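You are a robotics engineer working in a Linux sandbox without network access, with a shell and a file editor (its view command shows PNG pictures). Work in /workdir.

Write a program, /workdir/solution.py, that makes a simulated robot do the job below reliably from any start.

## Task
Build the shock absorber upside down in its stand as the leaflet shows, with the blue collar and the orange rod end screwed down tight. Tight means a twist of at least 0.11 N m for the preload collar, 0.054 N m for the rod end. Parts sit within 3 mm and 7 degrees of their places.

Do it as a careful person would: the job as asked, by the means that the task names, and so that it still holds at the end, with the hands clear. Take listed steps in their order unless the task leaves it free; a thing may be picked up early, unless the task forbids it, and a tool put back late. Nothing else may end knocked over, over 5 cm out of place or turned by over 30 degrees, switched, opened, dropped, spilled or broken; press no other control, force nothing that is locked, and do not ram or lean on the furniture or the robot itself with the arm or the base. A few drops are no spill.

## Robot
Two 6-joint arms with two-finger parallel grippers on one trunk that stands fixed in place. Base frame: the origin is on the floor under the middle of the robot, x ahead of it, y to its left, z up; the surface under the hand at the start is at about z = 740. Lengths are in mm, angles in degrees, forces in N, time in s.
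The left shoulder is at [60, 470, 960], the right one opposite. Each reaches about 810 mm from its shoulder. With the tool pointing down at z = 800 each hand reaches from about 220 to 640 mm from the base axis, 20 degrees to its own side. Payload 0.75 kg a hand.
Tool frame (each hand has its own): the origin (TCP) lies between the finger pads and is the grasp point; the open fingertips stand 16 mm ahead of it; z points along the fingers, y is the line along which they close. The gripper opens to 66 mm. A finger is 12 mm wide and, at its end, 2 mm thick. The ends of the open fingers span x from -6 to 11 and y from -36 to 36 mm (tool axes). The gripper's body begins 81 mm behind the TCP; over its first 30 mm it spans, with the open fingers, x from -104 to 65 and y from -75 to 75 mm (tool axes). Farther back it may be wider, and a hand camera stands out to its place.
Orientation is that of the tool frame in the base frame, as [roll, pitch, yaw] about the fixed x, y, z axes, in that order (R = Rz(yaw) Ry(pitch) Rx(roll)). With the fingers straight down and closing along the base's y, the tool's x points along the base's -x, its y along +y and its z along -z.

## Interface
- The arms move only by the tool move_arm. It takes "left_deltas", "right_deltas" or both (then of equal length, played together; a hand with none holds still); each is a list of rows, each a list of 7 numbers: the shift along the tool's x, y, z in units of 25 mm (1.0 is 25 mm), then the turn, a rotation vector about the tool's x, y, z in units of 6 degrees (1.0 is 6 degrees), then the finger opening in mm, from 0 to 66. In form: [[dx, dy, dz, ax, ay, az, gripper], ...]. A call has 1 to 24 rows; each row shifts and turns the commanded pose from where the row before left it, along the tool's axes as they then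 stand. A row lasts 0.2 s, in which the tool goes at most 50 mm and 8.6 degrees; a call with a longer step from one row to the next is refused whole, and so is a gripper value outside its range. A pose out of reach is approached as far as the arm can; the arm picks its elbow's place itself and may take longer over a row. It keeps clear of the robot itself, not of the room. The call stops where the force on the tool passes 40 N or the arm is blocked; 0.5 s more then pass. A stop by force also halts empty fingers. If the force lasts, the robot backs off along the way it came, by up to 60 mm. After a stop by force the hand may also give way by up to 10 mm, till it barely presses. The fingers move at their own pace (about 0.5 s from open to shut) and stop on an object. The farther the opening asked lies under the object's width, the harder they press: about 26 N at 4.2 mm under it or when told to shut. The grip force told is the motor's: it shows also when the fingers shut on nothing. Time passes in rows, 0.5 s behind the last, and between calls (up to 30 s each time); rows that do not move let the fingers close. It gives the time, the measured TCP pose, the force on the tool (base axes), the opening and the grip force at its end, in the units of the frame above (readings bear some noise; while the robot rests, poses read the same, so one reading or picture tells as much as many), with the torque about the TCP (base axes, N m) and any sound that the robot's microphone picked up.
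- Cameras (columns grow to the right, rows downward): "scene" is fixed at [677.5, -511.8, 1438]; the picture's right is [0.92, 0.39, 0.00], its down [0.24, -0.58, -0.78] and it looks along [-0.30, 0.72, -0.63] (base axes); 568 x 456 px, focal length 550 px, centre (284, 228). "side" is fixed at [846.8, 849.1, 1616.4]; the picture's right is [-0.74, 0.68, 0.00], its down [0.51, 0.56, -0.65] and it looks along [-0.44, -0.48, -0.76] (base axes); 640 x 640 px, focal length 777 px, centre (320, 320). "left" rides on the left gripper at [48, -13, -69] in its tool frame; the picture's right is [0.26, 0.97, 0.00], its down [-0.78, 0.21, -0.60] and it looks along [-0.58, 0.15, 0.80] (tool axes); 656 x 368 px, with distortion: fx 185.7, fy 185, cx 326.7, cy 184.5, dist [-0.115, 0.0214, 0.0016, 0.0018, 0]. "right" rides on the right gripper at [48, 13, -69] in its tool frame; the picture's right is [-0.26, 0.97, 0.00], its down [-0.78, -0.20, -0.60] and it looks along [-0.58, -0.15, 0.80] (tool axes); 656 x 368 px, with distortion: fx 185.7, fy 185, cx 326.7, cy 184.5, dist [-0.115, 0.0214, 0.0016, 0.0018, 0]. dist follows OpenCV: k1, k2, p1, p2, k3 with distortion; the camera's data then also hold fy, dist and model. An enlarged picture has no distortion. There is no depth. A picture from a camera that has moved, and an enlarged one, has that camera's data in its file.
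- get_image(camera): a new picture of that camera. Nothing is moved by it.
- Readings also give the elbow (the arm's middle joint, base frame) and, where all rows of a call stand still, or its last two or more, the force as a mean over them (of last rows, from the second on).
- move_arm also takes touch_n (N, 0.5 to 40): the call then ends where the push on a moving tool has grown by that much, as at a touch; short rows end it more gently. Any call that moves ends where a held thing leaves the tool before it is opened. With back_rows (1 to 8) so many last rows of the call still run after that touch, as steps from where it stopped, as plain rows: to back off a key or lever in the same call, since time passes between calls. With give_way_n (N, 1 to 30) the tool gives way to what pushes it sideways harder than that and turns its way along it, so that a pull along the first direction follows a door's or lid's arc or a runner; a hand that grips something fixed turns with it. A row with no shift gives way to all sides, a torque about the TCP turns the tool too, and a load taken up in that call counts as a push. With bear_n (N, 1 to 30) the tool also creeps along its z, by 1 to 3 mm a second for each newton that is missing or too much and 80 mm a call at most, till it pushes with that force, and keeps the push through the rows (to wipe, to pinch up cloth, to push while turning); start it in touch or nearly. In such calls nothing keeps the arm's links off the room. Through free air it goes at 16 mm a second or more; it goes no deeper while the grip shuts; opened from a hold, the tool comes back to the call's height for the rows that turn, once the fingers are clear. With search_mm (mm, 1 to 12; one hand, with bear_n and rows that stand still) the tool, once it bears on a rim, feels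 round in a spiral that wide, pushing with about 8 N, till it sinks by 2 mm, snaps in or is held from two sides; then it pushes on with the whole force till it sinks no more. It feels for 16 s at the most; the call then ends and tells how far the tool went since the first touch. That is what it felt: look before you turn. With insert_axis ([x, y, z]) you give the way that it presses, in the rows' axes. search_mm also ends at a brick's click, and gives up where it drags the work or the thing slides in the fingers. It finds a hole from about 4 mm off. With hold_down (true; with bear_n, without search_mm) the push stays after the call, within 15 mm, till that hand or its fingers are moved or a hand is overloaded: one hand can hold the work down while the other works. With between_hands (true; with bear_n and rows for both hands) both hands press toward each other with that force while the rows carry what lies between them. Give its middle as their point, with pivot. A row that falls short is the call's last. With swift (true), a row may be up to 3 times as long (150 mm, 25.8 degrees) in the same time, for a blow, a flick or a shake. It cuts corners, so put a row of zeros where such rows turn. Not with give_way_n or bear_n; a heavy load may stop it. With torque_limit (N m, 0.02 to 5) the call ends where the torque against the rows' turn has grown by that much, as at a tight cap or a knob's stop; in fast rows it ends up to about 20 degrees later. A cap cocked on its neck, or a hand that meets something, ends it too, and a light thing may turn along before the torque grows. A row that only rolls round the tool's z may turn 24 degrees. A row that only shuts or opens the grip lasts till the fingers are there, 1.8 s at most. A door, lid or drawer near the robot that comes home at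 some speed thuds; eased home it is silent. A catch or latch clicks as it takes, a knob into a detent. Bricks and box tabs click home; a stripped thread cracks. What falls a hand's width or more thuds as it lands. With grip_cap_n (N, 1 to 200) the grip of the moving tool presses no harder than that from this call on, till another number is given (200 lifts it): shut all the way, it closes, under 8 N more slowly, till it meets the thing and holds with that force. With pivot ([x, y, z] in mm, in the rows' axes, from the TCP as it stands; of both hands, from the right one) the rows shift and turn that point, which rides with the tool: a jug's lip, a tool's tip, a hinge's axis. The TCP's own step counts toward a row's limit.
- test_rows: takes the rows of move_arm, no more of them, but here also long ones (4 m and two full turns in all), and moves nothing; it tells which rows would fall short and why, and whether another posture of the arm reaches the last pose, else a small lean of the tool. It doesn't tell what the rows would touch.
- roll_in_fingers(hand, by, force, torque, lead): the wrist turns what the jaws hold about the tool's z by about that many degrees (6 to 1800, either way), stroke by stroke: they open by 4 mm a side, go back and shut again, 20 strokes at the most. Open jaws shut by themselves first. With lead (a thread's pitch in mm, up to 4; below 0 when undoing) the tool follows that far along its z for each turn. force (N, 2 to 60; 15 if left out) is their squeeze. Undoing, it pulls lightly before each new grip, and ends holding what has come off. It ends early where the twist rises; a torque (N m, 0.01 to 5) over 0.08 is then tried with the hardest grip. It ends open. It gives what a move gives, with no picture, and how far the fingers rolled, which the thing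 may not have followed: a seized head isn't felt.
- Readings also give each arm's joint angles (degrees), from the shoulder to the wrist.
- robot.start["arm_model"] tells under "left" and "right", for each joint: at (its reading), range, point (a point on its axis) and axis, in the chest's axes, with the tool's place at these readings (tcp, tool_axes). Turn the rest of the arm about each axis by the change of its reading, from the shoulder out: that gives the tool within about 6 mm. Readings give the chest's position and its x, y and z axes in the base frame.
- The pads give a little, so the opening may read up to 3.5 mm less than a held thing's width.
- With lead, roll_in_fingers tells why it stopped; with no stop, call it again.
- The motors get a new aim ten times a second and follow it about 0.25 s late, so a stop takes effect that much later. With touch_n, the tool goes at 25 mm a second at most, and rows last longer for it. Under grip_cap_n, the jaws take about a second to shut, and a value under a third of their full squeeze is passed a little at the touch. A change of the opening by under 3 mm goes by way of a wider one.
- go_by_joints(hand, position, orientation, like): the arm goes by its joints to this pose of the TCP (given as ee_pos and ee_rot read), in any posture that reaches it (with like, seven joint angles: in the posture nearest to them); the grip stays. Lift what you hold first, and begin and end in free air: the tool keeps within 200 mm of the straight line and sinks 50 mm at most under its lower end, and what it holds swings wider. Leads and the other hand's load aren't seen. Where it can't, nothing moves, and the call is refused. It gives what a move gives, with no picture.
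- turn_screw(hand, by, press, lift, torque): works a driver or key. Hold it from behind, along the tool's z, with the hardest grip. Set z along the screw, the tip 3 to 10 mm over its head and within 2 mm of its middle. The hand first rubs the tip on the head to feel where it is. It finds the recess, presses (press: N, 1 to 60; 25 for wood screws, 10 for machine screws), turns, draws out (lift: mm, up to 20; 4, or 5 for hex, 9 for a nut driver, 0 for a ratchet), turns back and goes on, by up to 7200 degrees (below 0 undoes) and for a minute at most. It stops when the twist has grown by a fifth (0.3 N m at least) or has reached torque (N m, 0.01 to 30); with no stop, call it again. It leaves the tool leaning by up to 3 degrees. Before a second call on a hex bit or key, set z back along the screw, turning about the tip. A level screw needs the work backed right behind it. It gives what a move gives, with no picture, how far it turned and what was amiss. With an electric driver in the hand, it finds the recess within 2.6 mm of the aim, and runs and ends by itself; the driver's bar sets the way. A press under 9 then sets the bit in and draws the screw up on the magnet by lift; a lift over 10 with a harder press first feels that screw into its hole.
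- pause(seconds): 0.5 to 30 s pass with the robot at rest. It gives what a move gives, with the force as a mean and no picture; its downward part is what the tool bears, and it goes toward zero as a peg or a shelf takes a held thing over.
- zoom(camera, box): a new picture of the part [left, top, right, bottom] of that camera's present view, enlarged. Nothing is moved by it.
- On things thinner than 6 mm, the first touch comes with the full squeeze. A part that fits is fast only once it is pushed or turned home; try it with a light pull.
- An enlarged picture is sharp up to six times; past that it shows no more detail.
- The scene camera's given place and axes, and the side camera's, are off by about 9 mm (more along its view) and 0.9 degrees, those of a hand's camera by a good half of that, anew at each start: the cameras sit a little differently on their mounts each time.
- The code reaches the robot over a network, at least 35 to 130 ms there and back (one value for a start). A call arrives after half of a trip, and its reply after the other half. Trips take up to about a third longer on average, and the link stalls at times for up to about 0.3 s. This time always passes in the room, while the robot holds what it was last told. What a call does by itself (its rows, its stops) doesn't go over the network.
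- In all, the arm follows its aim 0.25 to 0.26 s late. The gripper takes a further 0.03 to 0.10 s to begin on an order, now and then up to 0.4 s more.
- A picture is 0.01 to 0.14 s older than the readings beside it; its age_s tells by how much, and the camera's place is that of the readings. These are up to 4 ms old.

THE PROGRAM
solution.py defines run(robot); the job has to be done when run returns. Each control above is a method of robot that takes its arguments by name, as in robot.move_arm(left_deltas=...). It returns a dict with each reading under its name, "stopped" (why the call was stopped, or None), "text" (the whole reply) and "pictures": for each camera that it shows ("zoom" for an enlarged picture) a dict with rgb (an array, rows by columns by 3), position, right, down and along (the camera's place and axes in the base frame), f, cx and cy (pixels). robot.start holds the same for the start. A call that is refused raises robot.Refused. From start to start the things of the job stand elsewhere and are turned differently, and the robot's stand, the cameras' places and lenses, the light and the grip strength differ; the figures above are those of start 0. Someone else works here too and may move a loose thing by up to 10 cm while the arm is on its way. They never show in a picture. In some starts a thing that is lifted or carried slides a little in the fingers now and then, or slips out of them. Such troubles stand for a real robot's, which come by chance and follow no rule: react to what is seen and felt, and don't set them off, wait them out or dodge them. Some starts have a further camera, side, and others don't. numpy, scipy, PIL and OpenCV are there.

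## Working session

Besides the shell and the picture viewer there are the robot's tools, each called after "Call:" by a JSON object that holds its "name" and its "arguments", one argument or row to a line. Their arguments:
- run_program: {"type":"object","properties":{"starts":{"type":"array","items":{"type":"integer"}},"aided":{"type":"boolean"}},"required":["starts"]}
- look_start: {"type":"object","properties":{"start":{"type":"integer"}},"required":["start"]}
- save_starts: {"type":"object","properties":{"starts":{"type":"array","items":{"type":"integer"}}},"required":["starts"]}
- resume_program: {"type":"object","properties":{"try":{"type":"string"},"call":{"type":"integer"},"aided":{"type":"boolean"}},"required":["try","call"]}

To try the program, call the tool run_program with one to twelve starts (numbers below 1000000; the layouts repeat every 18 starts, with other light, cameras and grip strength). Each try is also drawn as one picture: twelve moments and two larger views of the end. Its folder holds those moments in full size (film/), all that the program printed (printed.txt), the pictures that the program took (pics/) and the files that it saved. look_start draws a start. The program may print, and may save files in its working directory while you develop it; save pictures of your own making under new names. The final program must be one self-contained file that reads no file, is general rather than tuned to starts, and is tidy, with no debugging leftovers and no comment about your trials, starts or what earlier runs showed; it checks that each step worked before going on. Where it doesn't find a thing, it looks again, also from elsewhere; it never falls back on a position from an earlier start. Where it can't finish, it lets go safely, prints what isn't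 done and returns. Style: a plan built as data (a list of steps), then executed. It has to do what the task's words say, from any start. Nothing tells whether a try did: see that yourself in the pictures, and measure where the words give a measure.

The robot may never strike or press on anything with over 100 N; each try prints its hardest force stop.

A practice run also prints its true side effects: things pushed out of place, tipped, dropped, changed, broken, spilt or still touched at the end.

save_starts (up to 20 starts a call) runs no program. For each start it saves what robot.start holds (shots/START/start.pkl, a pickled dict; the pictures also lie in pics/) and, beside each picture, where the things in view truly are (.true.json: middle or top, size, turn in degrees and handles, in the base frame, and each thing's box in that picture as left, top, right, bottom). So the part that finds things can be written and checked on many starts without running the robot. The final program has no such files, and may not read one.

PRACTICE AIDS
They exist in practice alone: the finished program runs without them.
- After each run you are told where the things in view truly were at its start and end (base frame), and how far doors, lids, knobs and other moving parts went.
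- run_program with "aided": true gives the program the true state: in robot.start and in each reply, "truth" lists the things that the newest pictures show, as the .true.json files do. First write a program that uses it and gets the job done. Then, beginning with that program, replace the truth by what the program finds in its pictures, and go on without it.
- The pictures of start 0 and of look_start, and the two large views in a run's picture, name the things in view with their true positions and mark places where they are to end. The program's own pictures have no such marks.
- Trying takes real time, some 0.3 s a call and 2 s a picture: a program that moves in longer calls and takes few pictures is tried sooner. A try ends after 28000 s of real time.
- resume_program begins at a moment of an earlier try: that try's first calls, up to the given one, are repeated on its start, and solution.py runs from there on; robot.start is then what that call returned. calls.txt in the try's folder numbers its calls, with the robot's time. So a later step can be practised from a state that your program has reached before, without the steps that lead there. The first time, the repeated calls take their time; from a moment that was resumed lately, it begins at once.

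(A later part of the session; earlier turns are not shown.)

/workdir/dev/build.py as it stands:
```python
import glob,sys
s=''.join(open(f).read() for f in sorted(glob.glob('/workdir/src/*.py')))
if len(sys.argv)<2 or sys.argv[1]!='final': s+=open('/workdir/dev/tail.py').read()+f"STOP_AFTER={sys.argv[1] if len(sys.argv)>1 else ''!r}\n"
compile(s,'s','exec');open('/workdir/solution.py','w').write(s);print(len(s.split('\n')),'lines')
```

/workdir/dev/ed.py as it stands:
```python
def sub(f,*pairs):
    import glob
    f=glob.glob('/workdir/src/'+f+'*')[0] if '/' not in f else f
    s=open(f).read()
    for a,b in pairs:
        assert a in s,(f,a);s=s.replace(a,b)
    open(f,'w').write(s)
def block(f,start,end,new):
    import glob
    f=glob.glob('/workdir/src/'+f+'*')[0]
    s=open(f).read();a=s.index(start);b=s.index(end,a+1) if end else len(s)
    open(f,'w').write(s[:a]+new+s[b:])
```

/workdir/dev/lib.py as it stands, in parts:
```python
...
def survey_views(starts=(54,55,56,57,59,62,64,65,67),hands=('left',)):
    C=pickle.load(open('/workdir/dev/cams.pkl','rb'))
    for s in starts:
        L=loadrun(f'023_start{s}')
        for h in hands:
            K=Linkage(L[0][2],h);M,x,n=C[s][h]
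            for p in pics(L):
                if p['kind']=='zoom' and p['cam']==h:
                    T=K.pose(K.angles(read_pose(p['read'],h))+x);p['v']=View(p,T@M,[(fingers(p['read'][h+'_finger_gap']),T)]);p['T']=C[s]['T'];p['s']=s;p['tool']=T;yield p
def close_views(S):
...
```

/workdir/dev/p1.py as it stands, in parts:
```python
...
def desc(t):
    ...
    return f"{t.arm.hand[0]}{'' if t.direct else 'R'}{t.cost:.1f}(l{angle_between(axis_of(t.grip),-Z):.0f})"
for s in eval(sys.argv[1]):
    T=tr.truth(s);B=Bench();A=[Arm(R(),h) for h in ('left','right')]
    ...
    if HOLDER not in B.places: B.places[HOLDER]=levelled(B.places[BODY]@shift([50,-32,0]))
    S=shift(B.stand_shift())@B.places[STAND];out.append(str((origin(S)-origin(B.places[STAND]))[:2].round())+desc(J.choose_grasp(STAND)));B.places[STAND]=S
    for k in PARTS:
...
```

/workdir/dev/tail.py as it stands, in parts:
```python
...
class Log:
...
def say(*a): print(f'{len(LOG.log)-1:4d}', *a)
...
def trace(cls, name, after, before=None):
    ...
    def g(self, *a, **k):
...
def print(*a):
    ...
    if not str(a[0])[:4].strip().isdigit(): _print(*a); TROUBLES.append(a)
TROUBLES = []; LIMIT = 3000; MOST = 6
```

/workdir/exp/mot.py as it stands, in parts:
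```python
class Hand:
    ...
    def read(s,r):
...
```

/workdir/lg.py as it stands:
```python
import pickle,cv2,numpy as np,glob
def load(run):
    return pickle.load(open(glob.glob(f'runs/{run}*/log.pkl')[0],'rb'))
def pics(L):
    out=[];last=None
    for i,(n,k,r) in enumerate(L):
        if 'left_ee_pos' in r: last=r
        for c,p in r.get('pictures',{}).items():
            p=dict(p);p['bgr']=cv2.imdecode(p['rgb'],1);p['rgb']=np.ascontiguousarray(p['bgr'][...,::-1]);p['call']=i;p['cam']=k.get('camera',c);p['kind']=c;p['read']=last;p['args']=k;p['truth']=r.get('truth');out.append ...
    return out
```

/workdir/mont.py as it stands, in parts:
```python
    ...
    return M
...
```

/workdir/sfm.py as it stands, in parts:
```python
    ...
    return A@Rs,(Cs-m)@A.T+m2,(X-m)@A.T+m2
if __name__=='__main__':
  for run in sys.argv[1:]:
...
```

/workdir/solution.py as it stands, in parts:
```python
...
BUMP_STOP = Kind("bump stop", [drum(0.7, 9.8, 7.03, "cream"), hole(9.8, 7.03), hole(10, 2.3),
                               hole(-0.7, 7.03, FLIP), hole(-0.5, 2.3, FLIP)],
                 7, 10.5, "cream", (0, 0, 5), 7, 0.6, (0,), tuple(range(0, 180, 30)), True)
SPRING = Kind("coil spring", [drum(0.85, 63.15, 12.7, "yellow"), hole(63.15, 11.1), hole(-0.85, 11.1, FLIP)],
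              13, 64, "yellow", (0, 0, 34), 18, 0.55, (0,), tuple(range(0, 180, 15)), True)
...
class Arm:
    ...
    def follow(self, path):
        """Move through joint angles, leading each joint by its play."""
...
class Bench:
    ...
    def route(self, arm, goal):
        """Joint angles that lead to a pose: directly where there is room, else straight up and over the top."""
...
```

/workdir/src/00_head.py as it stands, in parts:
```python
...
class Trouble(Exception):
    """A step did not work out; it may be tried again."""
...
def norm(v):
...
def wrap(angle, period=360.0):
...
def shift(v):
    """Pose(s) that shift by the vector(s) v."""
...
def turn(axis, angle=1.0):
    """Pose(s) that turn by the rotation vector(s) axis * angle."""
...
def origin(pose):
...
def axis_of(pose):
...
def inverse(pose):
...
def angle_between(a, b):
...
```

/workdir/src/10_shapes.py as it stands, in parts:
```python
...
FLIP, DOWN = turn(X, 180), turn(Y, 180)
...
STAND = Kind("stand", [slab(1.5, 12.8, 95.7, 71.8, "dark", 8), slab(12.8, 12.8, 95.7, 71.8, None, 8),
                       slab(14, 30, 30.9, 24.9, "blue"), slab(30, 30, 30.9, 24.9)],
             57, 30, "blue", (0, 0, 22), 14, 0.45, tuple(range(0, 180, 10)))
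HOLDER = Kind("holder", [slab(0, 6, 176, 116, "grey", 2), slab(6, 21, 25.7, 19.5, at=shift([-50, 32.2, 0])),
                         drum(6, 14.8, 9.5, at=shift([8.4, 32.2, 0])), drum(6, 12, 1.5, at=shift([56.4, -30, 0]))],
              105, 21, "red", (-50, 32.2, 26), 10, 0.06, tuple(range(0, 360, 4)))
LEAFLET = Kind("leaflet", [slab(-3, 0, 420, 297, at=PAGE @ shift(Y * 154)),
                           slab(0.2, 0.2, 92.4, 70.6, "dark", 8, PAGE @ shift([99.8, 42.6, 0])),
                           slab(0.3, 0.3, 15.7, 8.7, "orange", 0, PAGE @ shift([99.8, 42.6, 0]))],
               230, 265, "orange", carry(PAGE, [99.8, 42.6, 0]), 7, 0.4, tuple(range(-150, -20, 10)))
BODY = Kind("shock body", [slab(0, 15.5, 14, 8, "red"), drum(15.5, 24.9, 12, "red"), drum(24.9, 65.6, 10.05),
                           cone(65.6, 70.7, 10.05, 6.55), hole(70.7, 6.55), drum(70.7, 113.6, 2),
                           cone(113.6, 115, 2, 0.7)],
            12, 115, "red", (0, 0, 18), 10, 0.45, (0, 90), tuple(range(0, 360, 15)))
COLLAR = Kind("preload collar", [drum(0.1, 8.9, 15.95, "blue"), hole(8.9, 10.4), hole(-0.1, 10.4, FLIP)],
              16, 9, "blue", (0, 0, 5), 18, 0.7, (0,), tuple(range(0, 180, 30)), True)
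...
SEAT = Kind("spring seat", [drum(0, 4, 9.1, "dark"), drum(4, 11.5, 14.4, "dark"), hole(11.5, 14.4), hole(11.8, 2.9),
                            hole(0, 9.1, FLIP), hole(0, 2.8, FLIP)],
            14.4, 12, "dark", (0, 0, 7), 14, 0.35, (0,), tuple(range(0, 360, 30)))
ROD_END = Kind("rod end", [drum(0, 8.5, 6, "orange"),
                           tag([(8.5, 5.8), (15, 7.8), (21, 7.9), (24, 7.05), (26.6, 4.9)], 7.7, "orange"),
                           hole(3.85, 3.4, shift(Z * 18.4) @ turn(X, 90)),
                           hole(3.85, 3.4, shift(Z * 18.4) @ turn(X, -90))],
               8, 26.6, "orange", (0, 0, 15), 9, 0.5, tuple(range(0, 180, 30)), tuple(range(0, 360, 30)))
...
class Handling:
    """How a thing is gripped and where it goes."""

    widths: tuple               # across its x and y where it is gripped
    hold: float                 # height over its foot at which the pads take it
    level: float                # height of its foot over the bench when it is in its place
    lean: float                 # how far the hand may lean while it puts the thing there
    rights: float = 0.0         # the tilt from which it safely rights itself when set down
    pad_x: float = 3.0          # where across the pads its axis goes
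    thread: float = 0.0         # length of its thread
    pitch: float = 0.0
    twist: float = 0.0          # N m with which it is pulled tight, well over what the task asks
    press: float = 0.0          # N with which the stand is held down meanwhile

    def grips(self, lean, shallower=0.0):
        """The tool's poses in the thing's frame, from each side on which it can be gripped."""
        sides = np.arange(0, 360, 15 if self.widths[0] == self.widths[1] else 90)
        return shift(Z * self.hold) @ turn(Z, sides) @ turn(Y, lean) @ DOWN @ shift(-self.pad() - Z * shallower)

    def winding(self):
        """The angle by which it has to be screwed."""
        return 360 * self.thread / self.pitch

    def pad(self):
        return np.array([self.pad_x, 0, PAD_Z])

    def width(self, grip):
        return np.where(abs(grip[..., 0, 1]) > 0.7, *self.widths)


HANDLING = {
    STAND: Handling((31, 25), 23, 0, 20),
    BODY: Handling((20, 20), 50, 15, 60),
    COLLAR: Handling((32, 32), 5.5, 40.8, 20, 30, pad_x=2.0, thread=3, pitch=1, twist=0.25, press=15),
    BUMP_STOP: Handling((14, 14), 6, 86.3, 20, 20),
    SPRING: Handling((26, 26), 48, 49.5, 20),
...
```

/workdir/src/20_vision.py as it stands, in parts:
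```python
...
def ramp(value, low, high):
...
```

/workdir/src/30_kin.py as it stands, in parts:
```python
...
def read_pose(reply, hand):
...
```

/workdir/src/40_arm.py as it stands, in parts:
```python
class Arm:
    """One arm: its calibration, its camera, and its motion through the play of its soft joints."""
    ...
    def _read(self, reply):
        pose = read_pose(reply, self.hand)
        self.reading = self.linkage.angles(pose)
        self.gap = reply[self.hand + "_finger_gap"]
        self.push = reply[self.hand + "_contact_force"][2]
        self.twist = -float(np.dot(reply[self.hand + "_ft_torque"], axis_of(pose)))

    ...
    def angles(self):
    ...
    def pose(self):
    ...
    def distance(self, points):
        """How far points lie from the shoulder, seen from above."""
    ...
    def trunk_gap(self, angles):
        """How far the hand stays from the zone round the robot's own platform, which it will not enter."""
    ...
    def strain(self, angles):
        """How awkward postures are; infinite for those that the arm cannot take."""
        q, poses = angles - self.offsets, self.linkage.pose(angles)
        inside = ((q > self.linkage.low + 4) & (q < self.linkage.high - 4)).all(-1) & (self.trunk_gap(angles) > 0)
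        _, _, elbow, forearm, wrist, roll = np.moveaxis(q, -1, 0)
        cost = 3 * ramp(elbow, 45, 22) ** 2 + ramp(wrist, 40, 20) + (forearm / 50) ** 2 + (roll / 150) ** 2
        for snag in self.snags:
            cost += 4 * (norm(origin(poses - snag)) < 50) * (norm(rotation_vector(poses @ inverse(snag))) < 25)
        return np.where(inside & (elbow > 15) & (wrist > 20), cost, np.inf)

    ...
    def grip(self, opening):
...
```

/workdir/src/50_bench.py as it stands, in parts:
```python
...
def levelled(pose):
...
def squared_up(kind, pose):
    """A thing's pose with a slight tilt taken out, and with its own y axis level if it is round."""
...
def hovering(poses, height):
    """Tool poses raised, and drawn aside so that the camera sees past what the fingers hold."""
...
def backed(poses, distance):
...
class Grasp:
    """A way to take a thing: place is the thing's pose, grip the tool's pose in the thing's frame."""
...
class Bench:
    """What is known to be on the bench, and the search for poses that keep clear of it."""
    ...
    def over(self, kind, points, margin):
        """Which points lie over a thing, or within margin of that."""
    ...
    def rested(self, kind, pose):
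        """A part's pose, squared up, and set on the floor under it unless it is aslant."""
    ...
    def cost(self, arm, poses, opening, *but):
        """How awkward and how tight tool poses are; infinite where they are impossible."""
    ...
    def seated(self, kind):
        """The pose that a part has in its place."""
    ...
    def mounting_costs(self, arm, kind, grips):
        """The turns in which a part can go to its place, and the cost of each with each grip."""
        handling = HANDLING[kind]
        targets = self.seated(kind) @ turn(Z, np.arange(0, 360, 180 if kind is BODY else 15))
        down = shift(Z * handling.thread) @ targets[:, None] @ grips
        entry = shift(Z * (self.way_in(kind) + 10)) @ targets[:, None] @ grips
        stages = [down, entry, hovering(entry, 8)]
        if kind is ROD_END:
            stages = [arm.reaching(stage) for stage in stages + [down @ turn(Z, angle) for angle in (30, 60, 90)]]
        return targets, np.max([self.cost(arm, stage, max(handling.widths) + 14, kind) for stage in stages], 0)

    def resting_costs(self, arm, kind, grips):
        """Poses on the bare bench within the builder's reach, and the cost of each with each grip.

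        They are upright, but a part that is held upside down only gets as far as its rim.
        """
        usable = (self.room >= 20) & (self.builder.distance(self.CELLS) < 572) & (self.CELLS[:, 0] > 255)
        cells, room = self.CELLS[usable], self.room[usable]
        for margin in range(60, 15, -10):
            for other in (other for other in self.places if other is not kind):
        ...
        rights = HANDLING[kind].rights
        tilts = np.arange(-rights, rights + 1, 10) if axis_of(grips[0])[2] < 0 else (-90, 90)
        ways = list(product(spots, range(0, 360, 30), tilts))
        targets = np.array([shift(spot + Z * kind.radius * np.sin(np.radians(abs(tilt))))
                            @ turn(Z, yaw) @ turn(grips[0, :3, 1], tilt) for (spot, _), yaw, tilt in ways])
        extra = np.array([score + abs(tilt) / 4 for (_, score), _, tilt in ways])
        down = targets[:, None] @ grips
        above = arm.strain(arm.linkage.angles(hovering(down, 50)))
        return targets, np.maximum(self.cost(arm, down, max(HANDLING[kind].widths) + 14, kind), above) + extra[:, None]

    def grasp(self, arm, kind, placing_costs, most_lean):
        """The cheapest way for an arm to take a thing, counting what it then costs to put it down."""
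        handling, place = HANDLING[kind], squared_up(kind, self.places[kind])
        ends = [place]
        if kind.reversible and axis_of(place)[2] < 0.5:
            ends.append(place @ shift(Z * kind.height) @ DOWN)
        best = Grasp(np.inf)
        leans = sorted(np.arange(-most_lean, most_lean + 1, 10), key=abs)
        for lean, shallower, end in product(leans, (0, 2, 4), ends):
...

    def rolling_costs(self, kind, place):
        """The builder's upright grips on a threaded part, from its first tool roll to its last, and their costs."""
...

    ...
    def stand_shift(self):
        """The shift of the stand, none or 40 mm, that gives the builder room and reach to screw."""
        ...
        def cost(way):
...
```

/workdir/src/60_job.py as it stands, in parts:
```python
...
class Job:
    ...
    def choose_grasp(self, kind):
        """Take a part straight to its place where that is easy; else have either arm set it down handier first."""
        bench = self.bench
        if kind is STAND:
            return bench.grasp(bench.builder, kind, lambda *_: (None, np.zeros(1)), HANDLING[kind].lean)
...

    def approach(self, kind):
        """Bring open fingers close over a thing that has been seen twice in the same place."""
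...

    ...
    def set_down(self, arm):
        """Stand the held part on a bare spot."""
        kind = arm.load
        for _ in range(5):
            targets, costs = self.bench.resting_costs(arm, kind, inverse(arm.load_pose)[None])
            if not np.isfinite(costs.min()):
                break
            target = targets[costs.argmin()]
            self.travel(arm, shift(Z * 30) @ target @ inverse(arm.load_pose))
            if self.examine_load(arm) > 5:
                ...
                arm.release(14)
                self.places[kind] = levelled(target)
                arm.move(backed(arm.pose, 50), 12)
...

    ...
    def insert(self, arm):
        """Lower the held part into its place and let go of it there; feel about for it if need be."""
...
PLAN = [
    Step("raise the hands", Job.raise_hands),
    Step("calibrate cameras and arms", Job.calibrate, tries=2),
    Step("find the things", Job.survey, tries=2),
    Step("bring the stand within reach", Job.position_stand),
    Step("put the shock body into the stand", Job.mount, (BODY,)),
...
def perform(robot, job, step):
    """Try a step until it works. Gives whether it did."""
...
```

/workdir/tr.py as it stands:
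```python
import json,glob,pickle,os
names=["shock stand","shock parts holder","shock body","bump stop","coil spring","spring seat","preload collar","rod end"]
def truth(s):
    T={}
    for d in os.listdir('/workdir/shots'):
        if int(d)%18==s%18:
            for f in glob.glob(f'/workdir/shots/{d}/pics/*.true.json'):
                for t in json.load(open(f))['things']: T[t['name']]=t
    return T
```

```bash
cd /workdir/dev; export OMP_NUM_THREADS=1 OPENBLAS_NUM_THREADS=1; grep -h 'grasp preload\|recognise' ../runs/025_start76/trace.txt | cut -c1-200; python - <<'E'
import sys;sys.path.insert(0,'/workdir')
import tr
for n,t in tr.truth(4).items(): print(n,t.get('centre'),t.get('size'),t.get('yaw'),t.get('tilt'))
E
```

```text
  83     recognise stand True [445.5 138.6 755. ] y74.7 t0.0 | err [-1.5  6.6  0. ] y74 t0
  83     recognise holder True [451.8 -81.7 750.5] y-92.8 t0.0 | err [-0.2  7.3 -0.5] y-93 t0
  83     recognise leaflet True [417.6 446.6 872.5] y-89.5 t0.0 | err [-5.4  8.6 -0.5] y-90 t0
  83     recognise shock body True [488.7 -32.7 803.5] y-3.2 t0.0 | err [ 1.7  7.3 -0.5] y-93 t0
  83     recognise coil spring True [325.7 -31.3 772. ] y121.4 t0.0 | err [-0.3  5.7  0. ] y96 t0
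  83     recognise preload collar True [527.9  46.9 744.5] y-18.5 t0.0 | err [-1.1  6.9  0.5] y99 t0
  83     recognise rod end True [ 293.6 -110.9  753.3] y98.7 t0.0 | err [-0.4  5.1  0.3] y100 t0
  83     recognise spring seat True [338.  138.3 746. ] y-131.7 t0.0 | err [-2.   5.3  0. ] y23 t0
  83     recognise bump stop True [ 456.1 -249.2  745.2] y-15.9 t0.0 | err [2.1 5.8 0.2] y82 t0
 158     grasp preload collar 4.6 left direct=True lean 20 q [-46. -16.  35.  16.  57. -50.]
 161     grasp preload collar 8.8 left direct=True lean 20 q [-46. -18.  39.  15.  54. 135.]
shock stand [447.0, 132.0, 755.0] [96.0, 72.0, 30.0] 74.0 0
shock body [487.0, -40.0, 804.0] [24.0, 24.0, 115.0] -93.0 0
bump stop [454.0, -255.0, 745.0] [14.0, 14.0, 11.0] 82.0 0
coil spring [326.0, -37.0, 772.0] [26.0, 26.0, 64.0] 96.0 0
spring seat [340.0, 133.0, 746.0] [29.0, 28.0, 12.0] 23.0 0
preload collar [529.0, 40.0, 744.0] [32.0, 32.0, 9.0] 99.0 0
rod end [294.0, -116.0, 753.0] [16.0, 12.0, 27.0] 100.0 0
shock parts holder [452.0, -89.0, 751.0] [176.0, 116.0, 21.0] -93.0 0
leaflet [423.0, 438.0, 873.0] [420.0, 193.0, 265.0] -90.0 0
throttle lever [590.0, -171.0, 796.0] None None None
transmitter power switch [578.0, -208.0, 780.0] None None None
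steering wheel [596.0, -255.0, 789.0] None None None
transmitter battery [613.0, -205.0, 786.0] [41.0, 23.0, 16.0] -86.0 0
radio transmitter [607.0, -214.0, 788.0] [159.0, 128.0, 97.0] -86.0 0
lamp board jig [585.0, -60.0, 749.0] [90.0, 60.0, 17.0] -90.0 0
spare tailgate [593.0, 264.0, 745.0] [144.0, 69.0, 11.0] -101.0 0
```

```bash
cd /workdir/dev; export OMP_NUM_THREADS=1 OPENBLAS_NUM_THREADS=1; python - <<'E'
s=open('p1.py').read()
a=s.index("for s in eval");b=s.index("    S=shift(B.stand_shift())")
open('scene.py','w').write(s[:a]+"def scene(s):"+s[a:b].split(':',1)[1]+"    return J,B,A\n")
E
cat > d2.py <<'E'
from scene import *
J,B,A=scene(4);B.places[STAND]=shift([0,-40,0])@B.places[STAND];B.places[BODY]=B.seated(BODY);B.built.append(BODY)
k=COLLAR;h=HANDLING[k];pl=squared_up(k,B.places[k])
f=lambda c:''.join('#' if x>50 else str(min(9,int(x))) for x in c)
for arm in A:
  for lean in (0,10,20,-20,30):
    tools=pl@h.grips(lean,0)
    print(arm.hand,lean,*[f(B.cost(arm,st,46,k)) for st in (tools, backed(tools, 25), backed(tools, 90), shift(Z * 35) @ tools)],f(arm.strain(arm.linkage.angles(tools))))
    if arm is A[0]: print('   mount',f(B.mounting_costs(arm,k,h.grips(lean,0)[:1])[1][:,0]))
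    print('   rest',B.resting_costs(arm,k,h.grips(lean,0)[:1])[1].min())
E
python d2.py
```

```text
left 0 ######################## ######################## ######################## ######################## ########################
   mount ##44#3333222222222222222
   rest 1.020996847411951
left 10 ######################## ######################## #######33#33############ ######################## ########################
   mount ##66#22222112#######2112
   rest 1.1315669481059618
left 20 ########4############### ######8################# ######234#1032########## ######7#1###3########### #######11#111###########
   mount ########################
   rest 2.3272430246997082
left -20 5####################### ##################7##### 22################100121 2#################7##### 1##################00000
   mount 3#######3113222101000001
   rest 3.094312373894134
left 30 ######################## ######################## ##########1##1########## ######################## ######101#110###########
   mount ########################
   rest 4.026013487315249
right 0 ######################## ######################## ######################## ######################## ########################
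   rest 2.2885044164841077
right 10 ######################## ######################## ######################## ######################## ########################
   rest 2.087936411176042
right 20 ######################## ######################## ##############4#4####### ######################## ########################
   rest 4.458872447456992
right -20 ######################## ######################## ###33################### ######################## ########################
   rest 3.9256448346205297
right 30 ######################## ##############2#1####### #############11#113##### ##############3#2####### ########################
   rest 5.8989403834646295
```

```bash
cd /workdir/dev; export OMP_NUM_THREADS=1 OPENBLAS_NUM_THREADS=1; cat > d2.py <<'E'
from scene import *
J,B,A=scene(4);B.places[STAND]=shift([0,-40,0])@B.places[STAND];B.places[BODY]=B.seated(BODY);B.built.append(BODY)
k=COLLAR;h=HANDLING[k];pl=squared_up(k,B.places[k])
f=lambda c:''.join('#' if x>50 else str(min(9,int(x))) for x in c)
print(A[1].linkage.low,A[1].linkage.high)
for arm in A:
  for lean,sh in ((10,0),(-10,0),(20,0),(30,2),(-30,0),(-30,2),(40,2),(-40,2)):
    tools=pl@h.grips(lean,sh);q=arm.linkage.angles(tools);i=q[:,2].argmax()
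    print(arm.hand,lean,sh,*[f(B.cost(arm,st,46,k)) for st in (tools, backed(tools, 25), backed(tools, 90), shift(Z * 35) @ tools)],f(arm.strain(q)),q[i].round(),round(B.mounting_costs(A[0],k,h.grips(lean,sh)[:1])[1].min(),1))
E
python d2.py
```

```text
[-175.   -182.78   -9.22 -175.   -105.03 -175.  ] [175.    -8.78 166.78 175.   125.97 175.  ]
left 10 0 ######################## ######################## #######33#33############ ######################## ######################## [ -42.   -9.   19.   -0.   70. -177.] 1.8
left -10 0 ######################## ######################## ###################32223 ######################## ######################## [-42.  -6.  14.  -0.  73.   3.] 1.6
left 20 0 ########4############### ######8################# ######234#1032########## ######7#1###3########### #######11#111########### [ -42.  -20.   44.   -1.   46. -176.] inf
left 30 2 ######################## ######################## ##########1##1########## ######################## ######101#110########### [ -42.  -26.   58.   -3.   27. -174.] inf
left -30 0 ######################## ######################## #0###################23# ######################## 0#################000000 [-42. -25.  57.  -3.  28.   5.] 0.9
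left -30 2 ######################## ######################## #0###################12# ######################## 0#################000000 [-42. -25.  57.  -3.  28.   5.] 0.9
left 40 2 ######################## ######################## ############41########## ######################## ######11###21########### [ -42.  -28.   69.  -12.   10. -165.] 2.4
left -40 2 ######################## ######################## 41###################### ######################## 1#################11###1 [-42. -28.  68. -11.  10.  14.] 1.2
right 10 0 ######################## ######################## ######################## ######################## ######################## [45.  1.  0.  7. 97. 46.] 1.8
right -10 0 ######################## ######################## ######################## ######################## ######################## [50.  0.  0. -8. 83. 50.] 1.6
right 20 0 ######################## ######################## ##############4#4####### ######################## ######################## [ 43.   1.   0.  14. 103.  45.] inf
right 30 2 ######################## ##############2#12###### #############11#113##### ##############3#2####### ######################## [  48.  -12.   30.   -2.   42. -176.] inf
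right -30 0 ######################## ##100################### #000003################# ###1#################### ######################## [ 48. -10.  27.  -2.  44.   4.] 0.9
right -30 2 ######################## ##100################### #000003################# ###12################### ######################## [ 48. -11.  27.  -2.  43.   4.] 0.9
right 40 2 ######################## ##############2#21###### ############511#211##### ##############2#11###### ##############1#1####### [  48.  -18.   47.   -5.   21. -173.] 2.4
right -40 2 ######################## ##1110################## 501#110################# ##1001################## ##100################### [ 48. -17.  45.  -5.  22.   7.] 1.2
```

```bash
cd /workdir/dev; export OMP_NUM_THREADS=1 OPENBLAS_NUM_THREADS=1; python - <<'E'
from ed import *
sub('40',('(q > self.linkage.low + 4) & (q < self.linkage.high - 4)','(q > self.linkage.low + 2) & (q < self.linkage.high - 2)'),
('''        _, _, elbow, forearm, wrist, roll = np.moveaxis(q, -1, 0)
        cost = 3 * ramp(elbow, 45, 22) ** 2 + ramp(wrist, 40, 20) + (forearm / 50) ** 2 + (roll / 150) ** 2
''','''        _, _, elbow, forearm, wrist, roll = np.moveaxis(q, -1, 0)
        cost = 3 * ramp(elbow, 45, 22) ** 2 + ramp(wrist, 40, 20) + (forearm / 50) ** 2 + (roll / 150) ** 2
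        cost += 3 * ramp(spare, 6, 2)
'''),
('''        inside = ((q > self.linkage.low + 2) & (q < self.linkage.high - 2)).all(-1) & (self.trunk_gap(angles) > 0)
''','''        spare = np.minimum(q - self.linkage.low, self.linkage.high - q).min(-1)
'''),
('np.where(inside & (elbow > 15) & (wrist > 20), cost, np.inf)','np.where((spare > 2) & (elbow > 15) & (wrist > 15) & (self.trunk_gap(angles) > 0), cost, np.inf)'),
('ramp(wrist, 40, 20)','3 * ramp(wrist, 40, 15) ** 2'))
sub('50',('np.arange(-most_lean, most_lean + 1, 10)','np.arange(-most_lean, most_lean + 1, 5)'))
E
(python p1.py "range(9)" > /tmp/p1a.txt 2>&1 & python p1.py "range(9,18)" > /tmp/p1b.txt 2>&1; wait; cat /tmp/p1a.txt /tmp/p1b.txt | sed 's/ [0-9#]\{17\}//g')
cat > d3.py <<'E'
from scene import *
rng=np.random.default_rng(0)
for s in (0,3,9):
    J,B,A=scene(s);out=[]
    free=B.CELLS[(B.room>30)&(B.CELLS[:,0]>280)&(B.CELLS[:,0]<480)&(abs(B.CELLS[:,1])<250)&~np.any([B.over(k,B.CELLS,45) for k in B.places],0)]
    for k,R in ((BODY,turn(X,90)@turn(Z,40)),(BODY,turn(X,90)),(BODY,turn(X,90)@turn(Z,100)),(SEAT,FLIP),(SEAT,turn(X,90)),(COLLAR,turn(X,90)),(ROD_END,turn(X,90)),(ROD_END,turn(X,97))):
        old=B.places[k];c=free[rng.integers(len(free))]
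        B.places[k]=B.rested(k,shift(c+Z*6)@turn(Z,rng.uniform(0,360))@R@shift(-Z*k.height/2));t0=time.time()
        out.append(f'{k.name[-4:]}{c[:2]} {desc(J.choose_grasp(k))} {time.time()-t0:.0f}s');B.places[k]=old
    print(s,' | '.join(out))
E
python d3.py
```

```text
0 373 [0. 0.]l0.0(l0) | body l0.2(l5) | llar l2.1(l10) 320 v3 | stop rR11.7(l0) | ring l0.0(l0) | seat l0.2(l0) |  end rR13.5(l5) 190 v3 21
1 568 [0. 0.]l0.1(l5) | body r4.6(l25) | llar l2.2(l10) 310 v3 | stop l1.0(l10) | ring lR20.7(l50) | seat rR11.5(l5) |  end rR10.9(l5) 200 v3 21
2 508 [-10. -39.]l0.1(l5) | body l1.4(l20) | llar rR17.9(l20) 320 v3 | stop rR16.6(l10) | ring l0.1(l5) | seat rR11.6(l15) |  end lR10.6(l20) 320 v3 33
3 474 [0. 0.]l0.2(l0) | body l2.7(l20) | llar rR11.3(l0) 240 v3 | stop l2.5(l15) | ring l0.2(l5) | seat rR8.3(l5) |  end lR9.2(l10) 280 v3 17
4 513 [  0. -40.]l0.6(l10) | body l4.2(l25) | llar l6.5(l15) 270 v3 | stop rR10.5(l0) | ring l0.4(l10) | seat l0.6(l0) |  end rR8.2(l0) 280 v3 14
5 540 [0. 0.]l0.1(l0) | body l6.5(l30) | llar rR19.5(l20) 310 v3 | stop l0.6(l5) | ring l0.3(l10) | seat l0.4(l10) |  end l0.7(l0) 290 v3 15
6 423 [0. 0.]l0.1(l0) | body l0.1(l5) | llar l2.2(l10) 320 v3 | stop l0.5(l0) | ring l1.8(l20) | seat l0.1(l5) |  end rR10.6(l20) 280 v3 10
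7 475 [0. 0.]l0.1(l0) | body l0.6(l10) | llar l2.2(l10) 320 v3 | stop l10.4(l20) | ring l0.0(l0) | seat l1.7(l20) |  end l0.3(l0) 200 v3 13
8 448 [0. 0.]l0.0(l0) | body l2.4(l20) | llar rR12.1(l0) 260 v3 | stop rR26.5(l55) | ring l0.3(l10) | seat rR9.2(l0) |  end rR8.6(l5) 320 v3 24
9 564 [0. 0.]l0.7(l0) | body l3.5(l25) | llar rR22.5(l25) 320 v3 | stop l4.1(l20) | ring l0.7(l15) | seat rR12.7(l15) |  end rR12.8(l20) 250 v3 24
10 430 [0. 0.]l0.1(l0) | body l0.3(l5) | llar l2.3(l5) 260 v3 | stop rR11.1(l10) | ring l0.1(l5) | seat l0.0(l0) |  end l2.1(l0) 200 v3 12
11 455 [0. 0.]l0.4(l5) | body r5.0(l30) | llar rR11.5(l0) 240 v3 | stop l2.6(l15) | ring rR19.8(l50) | seat l1.0(l10) |  end rR9.1(l5) 270 v3 23
12 488 [0. 0.]l0.1(l0) | body l1.2(l15) | llar l2.1(l10) 310 v3 | stop l0.5(l0) | ring l0.1(l5) | seat l1.3(l20) |  end l3.1(l0) 210 v3 10
13 612 [-20.  35.]l0.9(l15) | body r3.6(l25) | llar l4.6(l20) 320 v3 | stop rR14.7(l5) | ring l1.0(l15) | seat rR14.4(l10) |  end l2.9(l0) 300 v3 26
14 477 [  0. -40.]l1.6(l15) | body r1.2(l10) | llar rR12.3(l5) 230 v3 | stop l0.9(l0) | ring rR9.5(l0) | seat l2.1(l5) |  end rR13.1(l10) 320 v3 18
15 504 [0. 0.]l0.0(l0) | body r6.4(l30) | llar l2.2(l10) 310 v3 | stop l1.9(l15) | ring l3.3(l20) | seat rR8.8(l0) |  end l0.6(l0) 310 v3 13
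16 469 [0. 0.]l0.0(l0) | body l1.7(l15) | llar rR12.8(l0) 310 v3 | stop l1.2(l10) | ring rR9.6(l10) | seat rR10.0(l5) |  end rR9.7(l5) 200 v3 21
17 375 [ 10. -39.]l3.4(l5) | body l0.3(l5) | llar l2.9(l0) 280 v3 | stop l1.0(l10) | ring rR9.7(l0) | seat l0.0(l0) |  end l4.1(l0) 200 v3 13
0 body[460. 225.] l15.7(l60) 3s | body[445. 185.] inf 2s | body[ 370. -235.] inf 3s | seat[ 310. -235.] rR95.0(l135) 5s | seat[ 435. -210.] rR22.3(l40) 5s | llar[ 445. -195.] rR25.2(l50) 9s |  end[ 440. -180.] rR36.6(l45) 2s |  end[ 470. -220.] rR33.4(l45) 3s
3 body[325.  30.] inf 3s | body[470. 235.] inf 2s | body[470. 220.] l14.4(l50) 3s | seat[295. 180.] lR90.3(l135) 6s | seat[290. 130.] inf 2s | llar[315.   0.] lR25.8(l50) 8s |  end[285. 120.] inf 2s |  end[290. 175.] inf 2s
9 body[380. 180.] inf 2s | body[ 410. -220.] inf 3s | body[435. 195.] l24.3(l50) 3s | seat[470. 235.] lR92.7(l135) 5s | seat[440. 220.] inf 2s | llar[ 420. -235.] rR22.2(l40) 8s |  end[405. 130.] inf 2s |  end[ 425. -245.] rR34.5(l60) 2s
```

```bash
cd /workdir/dev; export OMP_NUM_THREADS=1 OPENBLAS_NUM_THREADS=1; cat > d4.py <<'E'
from scene import *
f=lambda c:''.join('#' if x>50 else str(min(9,int(x))) for x in c)
for s in range(18):
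    J,B,A=scene(s)
    print(s,*[f(np.min([B.mounting_costs(a,BODY,HANDLING[BODY].grips(l)[:12])[1].min(0) for l in (50,-50,60,-60)],0)) for a in A])
E
python d4.py
```

```text
0 000220001100 ############
1 3211422359#7 #213##214###
2 ####621111## ############
3 0######53210 #421#####124
4 #######42111 13#######22#
5 #####732111# #########6#6
6 015931000000 ############
7 320001237995 ############
8 #9#942110001 ############
9 2####9#84211 #35########5
10 221100014993 ############
11 002####63220 ##21#####413
12 211103##9#94 ############
13 ###6211##### 15##31249942
14 ####8431101# 211##5223995
15 599732110122 4#####12##31
16 531000135997 ##213#411###
17 001000000010 ####6#######
```

```bash
cd /workdir/dev; export OMP_NUM_THREADS=1 OPENBLAS_NUM_THREADS=1; cat > e5.py <<'E'
from ed import *
block('50','    def resting_costs(','    def rolling_costs(','''    def bare_spots(self, arm, kind):
        """Up to four (point, cost) where an arm could leave a part for the builder."""
        usable = (self.room >= 20) & (self.builder.distance(self.CELLS) < 572) & (self.CELLS[:, 0] > 255)
        cells, room = self.CELLS[usable], self.room[usable]
        for margin in range(60, 15, -10):
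            for other in (other for other in self.places if other is not kind):
                taken = self.over(other, cells, margin + (60 if other is LEAFLET else -5 if other is HOLDER else 5))
                room = np.where(taken, np.minimum(room, margin - 10), room)
        costs = (6 * ramp(room, 55, 10) ** 2 + 2 * ramp(self.builder.distance(cells), 520, 572) ** 2
                 + 4 * ramp(arm.distance(cells), 540, 720)
                 + norm(cells - origin(self.places.get(kind, arm.pose))) / 200)
        costs[room < 20] = np.inf
        spots = []
        while len(spots) < 4 and np.isfinite(costs).any():
            spots.append((cells[costs.argmin()], costs.min()))
            costs[norm(cells - spots[-1][0]) < 50] = np.inf
        if not spots:
            raise Trouble(f"there is no room to set the {kind.name} down")
        return spots

    def resting_costs(self, arm, kind, grips):
        """Poses for a part on the bare bench, and the cost of each with each grip.

        They are upright if the grip allows; else the part lies so that the next grip gets it further.
        """
        handling, lean, across = HANDLING[kind], angle_between(axis_of(grips[0]), -Z), grips[0, :3, 1]
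        upright = lean < (35 if kind is BODY else 70)
        tilts = np.arange(-handling.rights, handling.rights + 1, 10) if upright else (-90, 90) if lean < 150 else (180,)
        ways = list(product(self.bare_spots(arm, kind), range(0, 360, 30), np.radians(tilts)))
        targets = np.array([shift(spot + Z * (kind.radius * abs(np.sin(tilt)) + kind.height * abs(np.cos(tilt)) / 2))
                            @ turn(Z, yaw) @ turn(across, np.degrees(tilt)) @ shift(-Z * kind.height / 2)
                            for (spot, _), yaw, tilt in ways])
        extra = np.array([cost + 14 * abs(tilt) * upright for (_, cost), _, tilt in ways])
        if not upright:
            later = np.vstack([handling.grips(side * (tilts[-1] - 40), 2) for side in (-1, 1)])
            later = targets[:, None] @ later[abs(later[:, :3, 1] @ across) > 0.99]
            extra += self.cost(self.builder, later, handling.opening(), kind).min(1)
        down = targets[:, None] @ grips
        above = arm.strain(arm.linkage.angles(hovering(down, 50)))
        return targets, np.maximum(self.cost(arm, down, handling.opening(), kind), above) + extra[:, None]

    def grasp(self, arm, kind, placing_costs, least_lean, most_lean):
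        """The cheapest way for an arm to take a thing, counting what it then costs to put it down."""
        handling, place = HANDLING[kind], squared_up(kind, self.places[kind])
        ends = [place]
        if kind.reversible and axis_of(place)[2] < 0.5:
            ends.append(place @ shift(Z * kind.height) @ DOWN)
        best = Grasp(np.inf)
        leans = dict.fromkeys(side * lean for lean in range(least_lean, most_lean + 1, 5) for side in (-1, 1))
        for lean, shallower, end in product(leans, (0, 2, 4), ends):
            extra = (wrap(lean, 90 if least_lean else 360) / 18) ** 2 + 0.6 * shallower
            if extra >= best.cost:
                continue
            grips = handling.grips(lean, shallower)
            tools = end @ grips
            stages = (tools, backed(tools, 25), backed(tools, 90), shift(Z * 35) @ tools)
            costs = np.max([self.cost(arm, stage, handling.opening(), kind) for stage in stages], 0)
            costs += extra + (np.degrees(tools[:, 2, 1]) / 7) ** 2 + (handling.width(grips) - handling.widths[1]) / 2
            if costs.min() < best.cost:
                costs += placing_costs(arm, kind, grips if kind is BODY and not least_lean else grips[:1])[1].min(0)
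            if costs.min() < best.cost:
                best = Grasp(costs.min(), arm, end, grips[costs.argmin()])
        return best

''')
sub('50',('max(handling.widths) + 14','handling.opening()'),('max(HANDLING[kind].widths) + 14','HANDLING[kind].opening()'))
sub('60',('max(handling.widths) + 14','handling.opening()'),('max(HANDLING[kind].widths) + 14','HANDLING[kind].opening()'),
('self.places[kind] = levelled(target)','self.places[kind] = levelled(target) if axis_of(target)[2] > 0.5 else target'),
('"""Stand the held part on a bare spot."""','"""Put the held part on a bare spot."""'))
sub('10',('''    def width(self, grip):''','''    def opening(self):
        return max(self.widths) + 14

    def width(self, grip):'''),('    lean: float                 #','    lean: int                   #'))
block('60','        bench = self.bench\n        if kind is STAND','    def approach(','''        bench, handling = self.bench, HANDLING[kind]
        if kind is STAND:
            return bench.grasp(bench.builder, kind, lambda *_: (None, np.zeros(1)), 0, handling.lean)
        best = min((bench.grasp(arm, kind, bench.mounting_costs, 0, handling.lean)
                    for arm in (self.arms if kind is BODY else [bench.builder])), key=lambda grasp: grasp.cost)
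        detour = 7 + min(10, bench.mounting_costs(bench.builder, kind, handling.grips(0)[:1])[1].min())
        for least_lean, most_lean in ((0, 60), (75, 145), (155, 180))[kind is BODY:]:
            if best.cost < (np.inf if least_lean else detour + 1):
                break
            for arm in self.arms:
                grasp = bench.grasp(arm, kind, bench.resting_costs, least_lean, most_lean)
                if grasp.cost + detour < best.cost:
                    best = replace(grasp, cost=grasp.cost + detour, direct=False)
        return best

''')
E
python e5.py; python d3.py; python p1.py "(1,8,11)" | sed 's/ [0-9#]\{17\}//g'
```

```text
0 body[460. 225.] l15.7(l60) 3s | body[445. 185.] lR8.7(l90) 7s | body[ 370. -235.] rR14.4(l90) 13s | seat[ 310. -235.] rR30.0(l140) 6s | seat[ 435. -210.] rR22.3(l40) 5s | llar[ 445. -195.] rR25.2(l50) 9s |  end[ 440. -180.] rR36.6(l45) 2s |  end[ 470. -220.] rR33.4(l45) 3s
3 body[325.  30.] lR9.9(l90) 10s | body[470. 235.] lR30.2(l90) 7s | body[470. 220.] l14.4(l50) 3s | seat[295. 180.] lR30.2(l140) 7s | seat[290. 130.] lR9.8(l85) 10s | llar[315.   0.] lR25.8(l50) 7s |  end[285. 120.] lR13.0(l95) 5s |  end[290. 175.] inf 5s
9 body[380. 180.] lR10.1(l90) 9s | body[ 410. -220.] rR19.1(l125) 16s | body[435. 195.] l24.3(l50) 4s | seat[470. 235.] lR23.0(l140) 6s | seat[440. 220.] lR13.5(l105) 10s | llar[ 420. -235.] rR22.2(l40) 9s |  end[405. 130.] lR13.9(l90) 7s |  end[ 425. -245.] rR34.5(l60) 2s
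1 568 [0. 0.]l0.1(l5) | body r4.6(l25) | llar l2.2(l10) 310 v3 | stop l1.0(l10) | ring lR20.7(l50) | seat rR11.5(l5) |  end rR10.9(l5) 200 v3 21
8 448 [0. 0.]l0.0(l0) | body l2.4(l20) | llar rR12.1(l0) 260 v3 | stop rR26.4(l55) | ring l0.3(l10) | seat rR9.2(l0) |  end rR8.6(l5) 320 v3 24
11 455 [0. 0.]l0.4(l5) | body r5.0(l30) | llar rR11.5(l0) 240 v3 | stop l2.6(l15) | ring rR19.8(l50) | seat l1.0(l10) |  end rR9.1(l5) 270 v3 21
```

```bash
cd /workdir/dev; export OMP_NUM_THREADS=1 OPENBLAS_NUM_THREADS=1; python - <<'E'
import sys;sys.path.insert(0,'/workdir')
import tr
from ed import *
c={s:tr.truth(s)['shock stand']['centre'][:2] for s in range(18)}
print(c)
sub('./tail.py',("TROUBLES = []; LIMIT = 3000; MOST = 6",f'''STANDS = {c}
_travel = Job.travel
def travel_(s, arm, goal):
    if arm.load and 'truth' in LOG.start:
        t = next((t for l in LOG.log for t in l[2].get('truth', []) if t['name'] == 'shock stand'))
        layout = min(STANDS, key=lambda k: norm(np.array(STANDS[k]) - t['centre'][:2]))
        if FAKE.get(layout) is arm.load:
            del FAKE[layout]; path = s.bench.route(arm, goal); arm.follow(path[:max(1, int(len(path) * .4))]); say('   !! FAKE DROP', arm.load.name, origin(arm.pose))
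            arm.grip(arm.gap + 10); arm.grip(0); raise Trouble('fake drop')
    _travel(s, arm, goal)
Job.travel = travel_
trace(Arm, 'trim', lambda s, r, d: f'      trim {{s.hand}} {{d:.1f}}')
trace(Arm, 'drag', lambda s, r, w: f'      drag {{w}} to {{origin(s.pose)}}', lambda s, w: f'      drag from {{origin(s.pose)}}')
FAKE = {{0: BODY, 6: ROD_END, 12: SEAT, 10: SPRING, 14: COLLAR, 7: BUMP_STOP}}
TROUBLES = []; LIMIT = 4200; MOST = 7'''))
E
python build.py; cat > lint.py <<'E'
import ast,builtins,sys,re
src=open('/workdir/solution.py').read().split('# ======================= development')[0]
t=ast.parse(src)
names={n.id for n in ast.walk(t) if isinstance(n,ast.Name) and isinstance(n.ctx,ast.Store)}|{a.arg for n in ast.walk(t) if isinstance(n,ast.arguments) for a in n.args+n.kwonlyargs+[x for x in (n.vararg,n.kwarg) if x]}
defs={n.name for n in ast.walk(t) if isinstance(n,(ast.FunctionDef,ast.ClassDef))}|{n.name for n in ast.walk(t) if isinstance(n,ast.ExceptHandler)}
imps={(a.asname or a.name) for n in ast.walk(t) if isinstance(n,(ast.Import,ast.ImportFrom)) for a in n.names}
import symtable
def walk(st,top):
    for s in st.get_symbols():
        if s.is_global() and s.is_referenced() and s.get_name() not in top and not hasattr(builtins,s.get_name()): print('undefined',s.get_name(),'in',st.get_name())
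        if st.get_type()=='function' and s.is_local() and not s.is_referenced() and s.get_name() not in ('_','self') and not any(s.get_name() in c.get_identifiers() for c in st.get_children()) and st.get_name()!='lambda': print('unused',s.get_name(),'in',st.get_name())
    for c in st.get_children(): walk(c,top)
st=symtable.symtable(src,'s','exec');top={s.get_name() for s in st.get_symbols() if s.is_assigned() or s.is_imported() or s.is_namespace()};walk(st,top)
for n in (defs|top)-{None}:
    if len(re.findall(r'\b'+n+r'\b',src))<2 and n not in('run','__init__'): print('never used',n)
for i,l in enumerate(src.split('\n')):
    if len(l)>120: print('long',i+1,len(l))
attrs={n.attr for n in ast.walk(t) if isinstance(n,ast.Attribute) and isinstance(n.ctx,ast.Store)}|defs|names
for n in ast.walk(t):
    if isinstance(n,ast.Attribute) and isinstance(n.value,(ast.Name,ast.Attribute)) and (getattr(n.value,'id',None) or n.value.attr) in('self','arm','bench','kind','handling','view','grasp','linkage') and n.attr not in attrs: print('attr?',n.attr,n.lineno)
E
python lint.py; sed -n '/def examine_load/,/def examine_mounted/p;/def take/,/def leave/p' ../src/60_job.py | head -5
```

```text
{0: [352.0, 237.0], 1: [459.0, 65.0], 2: [482.0, 187.0], 3: [375.0, 115.0], 4: [447.0, 132.0], 5: [487.0, 139.0], 6: [393.0, 208.0], 7: [467.0, 225.0], 8: [436.0, 225.0], 9: [502.0, 119.0], 10: [425.0, 242.0], 11: [363.0, 130.0], 12: [455.0, 183.0], 13: [465.0, 11.0], 14: [341.0, 84.0], 15: [413.0, 109.0], 16: [381.0, 127.0], 17: [346.0, 226.0]}
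1910 lines
unused length in rectangle
unused width in rectangle
unused z in rectangle
unused arc in rectangle
unused gap in fingers
unused .0 in genexpr
unused .0 in genexpr
unused .0 in genexpr
unused .0 in genexpr
unused now in residuals
unused allowed in spot
unused .0 in genexpr
unused .0 in genexpr
unused offsets in residuals
unused landmark in residuals
unused .0 in genexpr
unused .0 in genexpr
unused .0 in genexpr
unused but in blinds
unused but in solids
unused .0 in genexpr
unused arm in mounting_costs
unused .0 in genexpr
unused .0 in genexpr
unused .0 in genexpr
unused robot in __init__
unused wanted in survey
unused .0 in genexpr
unused .0 in genexpr
unused middle in examine
unused pad in examine_load
unused .0 in genexpr
unused .0 in genexpr
    def examine_load(self, arm):
        """Measure how the held part sits in the fingers. Gives by how many degrees it has swung in them."""
        kind = arm.load
        if not arm.holds():
            raise Trouble(f"the {kind.name} has slipped from the fingers")
```

```bash
cd /workdir/dev; export OMP_NUM_THREADS=1 OPENBLAS_NUM_THREADS=1; cat > mock.py <<'E'
# whole plan on an ideal robot with vision stubbed: finds crashes and planning dead ends
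import lib
from scene import *
import traceback
class V:
    def __init__(s): s.blinds=[]
    def behind(s,b): return s
class Gap(float):
    def __sub__(s,o): return 0.
class M:
    Refused=KeyboardInterrupt;start=st
    def __init__(s): s.P={h:read_pose(st,h) for h in ('left','right')};s.g={h:66. for h in s.P};s.rows=0;s.calls=0;s.kind=STAND;s.tw=0
    def move_arm(s,left_deltas=None,right_deltas=None,**k):
        h='left' if left_deltas else 'right';s.calls+=1;K=s.J.arms[h=='right'].linkage
        for r in left_deltas or right_deltas:
            r=np.array(r);assert norm(r[:3])<=2 and (norm(r[3:6])*6<=8.6 or (not r[:5].any() and abs(r[5])<=4)),r
            s.P[h]=s.P[h]@shift(r[:3]*25)@turn(r[3:6]*6);s.g[h]=r[6] or Gap(HANDLING[s.kind].widths[1]-1);s.rows+=1
            q=K.angles(s.P[h]);assert ((q>K.low)&(q<K.high)).all() and q[2]>5,q
            if not r[6] and not r[:5].any(): s.tw+=r[5]*6
        o={'stopped':None,'text':''};H=HANDLING[s.kind]
        for h,P in s.P.items(): o.update({h+'_ee_pos':origin(P),h+'_ee_rot':Rotation.from_matrix(P[:3,:3]).as_euler('xyz',degrees=True),h+'_finger_gap':s.g[h],h+'_contact_force':[0,0,0],h+'_ft_torque':[0,0,.5*(H.pitch>0 and s.tw>H.winding())]})
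        return o
Arm.view=lambda s,b:V();Arm.bear=lambda s,f:None
lib.refine=lambda v,k,g,*a,**kw:(.5 if len(g)==1 and 'axes' in kw else .9,g[len(g)//2 if len(a)>3 else 0]);lib.fit=lambda s,p,*a:p
_r=Bench.route;HI=[]
def route(s,a,g): p=_r(s,a,g);HI.append(round(origin(a.linkage.pose(p))[:,2].max()-max(origin(g)[2],origin(a.pose)[2])));return p
Bench.route=route
def go(s,prep=None,upto=None):
    J,B,A=scene(s);m=M();m.J=J;t0=time.time();HI.clear()
    if prep: prep(J,B)
    for a in A:a.robot=m
    for step in PLAN:
        if step.action in (Job.calibrate,Job.survey): continue
        if step.arguments and m.kind is not step.arguments[0]:
            if m.kind is upto: break
            m.kind=step.arguments[0];m.tw=0
        try:
            if not perform(m,J,replace(step,tries=2)): print(s,'FAILED',step.what);return False
        except Exception: print(s,traceback.format_exc()[-900:]);return False
    print(s,'ok calls',m.calls,'rows',m.rows,'cpu',round(time.time()-t0),'detours',[h for h in HI if h>70],flush=True);return True
if __name__=='__main__':
    for s in eval(sys.argv[1]): go(s)
E
(python mock.py "range(9)" > /tmp/p1a.txt 2>&1 & python mock.py "range(9,18)" > /tmp/p1b.txt 2>&1; wait; cat /tmp/p1a.txt /tmp/p1b.txt | cut -c1-200 | head -70)
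```

```text
0 ok calls 358 rows 2182 cpu 44 detours []
1 ok calls 398 rows 2782 cpu 49 detours []
2 ok calls 422 rows 2760 cpu 68 detours []
3 ok calls 378 rows 2382 cpu 43 detours [83]
4 ok calls 376 rows 2500 cpu 33 detours []
5 ok calls 348 rows 2210 cpu 36 detours []
put the coil spring on: the coil spring does not go into its place
6 ok calls 391 rows 2312 cpu 23 detours []
put the spring seat on: the spring seat does not go into its place
7 ok calls 394 rows 2302 cpu 30 detours []
8 ok calls 419 rows 2751 cpu 56 detours []
put the preload collar on: the preload collar cannot be set down as it is held
put the preload collar on: the preload collar cannot be set down as it is held
9 FAILED put the preload collar on
10 ok calls 340 rows 2001 cpu 28 detours [85]
put the coil spring on: the coil spring cannot be set down as it is held
put the coil spring on: the coil spring does not go into its place
11 FAILED put the coil spring on
put the spring seat on: the spring seat does not go into its place
12 ok calls 377 rows 2093 cpu 20 detours []
put the preload collar on: the preload collar does not go into its place
put the rod end on: the rod end does not go into its place
put the rod end on: the rod end does not go into its place
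13 FAILED put the rod end on
14 ok calls 402 rows 2631 cpu 45 detours [72]
put the bump stop on: the bump stop does not go into its place
15 ok calls 396 rows 2429 cpu 29 detours []
16 ok calls 400 rows 2630 cpu 49 detours []
17 ok calls 376 rows 2210 cpu 29 detours []
```

```bash
cd /workdir/dev; export OMP_NUM_THREADS=1 OPENBLAS_NUM_THREADS=1; python - <<'E'
from ed import *
sub('60',('''            targets, costs = self.bench.resting_costs(arm, kind, inverse(arm.load_pose)[None])
            if not np.isfinite(costs.min()):
                break
            target = targets[costs.argmin()]
''','''            grip = inverse(arm.load_pose)
            targets, costs = self.bench.resting_costs(arm, kind, np.array([grip, backed(grip, 4)]))
            if np.isinf(costs.min()):
                break
            target = targets[(costs + [0, 10]).min(1).argmin()]
'''))
sub('./mock.py',('Arm.view=','Arm.PLAY=Arm.PLAY*float(os.environ.get("P",0));Arm.view='))
E
(python mock.py "(6,7,9,11)" > /tmp/p1a.txt 2>&1 & python mock.py "(12,13,15,1)" > /tmp/p1b.txt 2>&1; wait; cat /tmp/p1a.txt /tmp/p1b.txt | cut -c1-200 | head -70)
```

```text
6 ok calls 296 rows 1863 cpu 22 detours []
7 ok calls 284 rows 1748 cpu 27 detours []
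9 ok calls 358 rows 2603 cpu 50 detours []
11 ok calls 362 rows 2508 cpu 46 detours []
12 ok calls 279 rows 1594 cpu 18 detours []
13 ok calls 354 rows 2672 cpu 55 detours [115]
15 ok calls 300 rows 1965 cpu 26 detours []
1 ok calls 365 rows 2663 cpu 46 detours []
```

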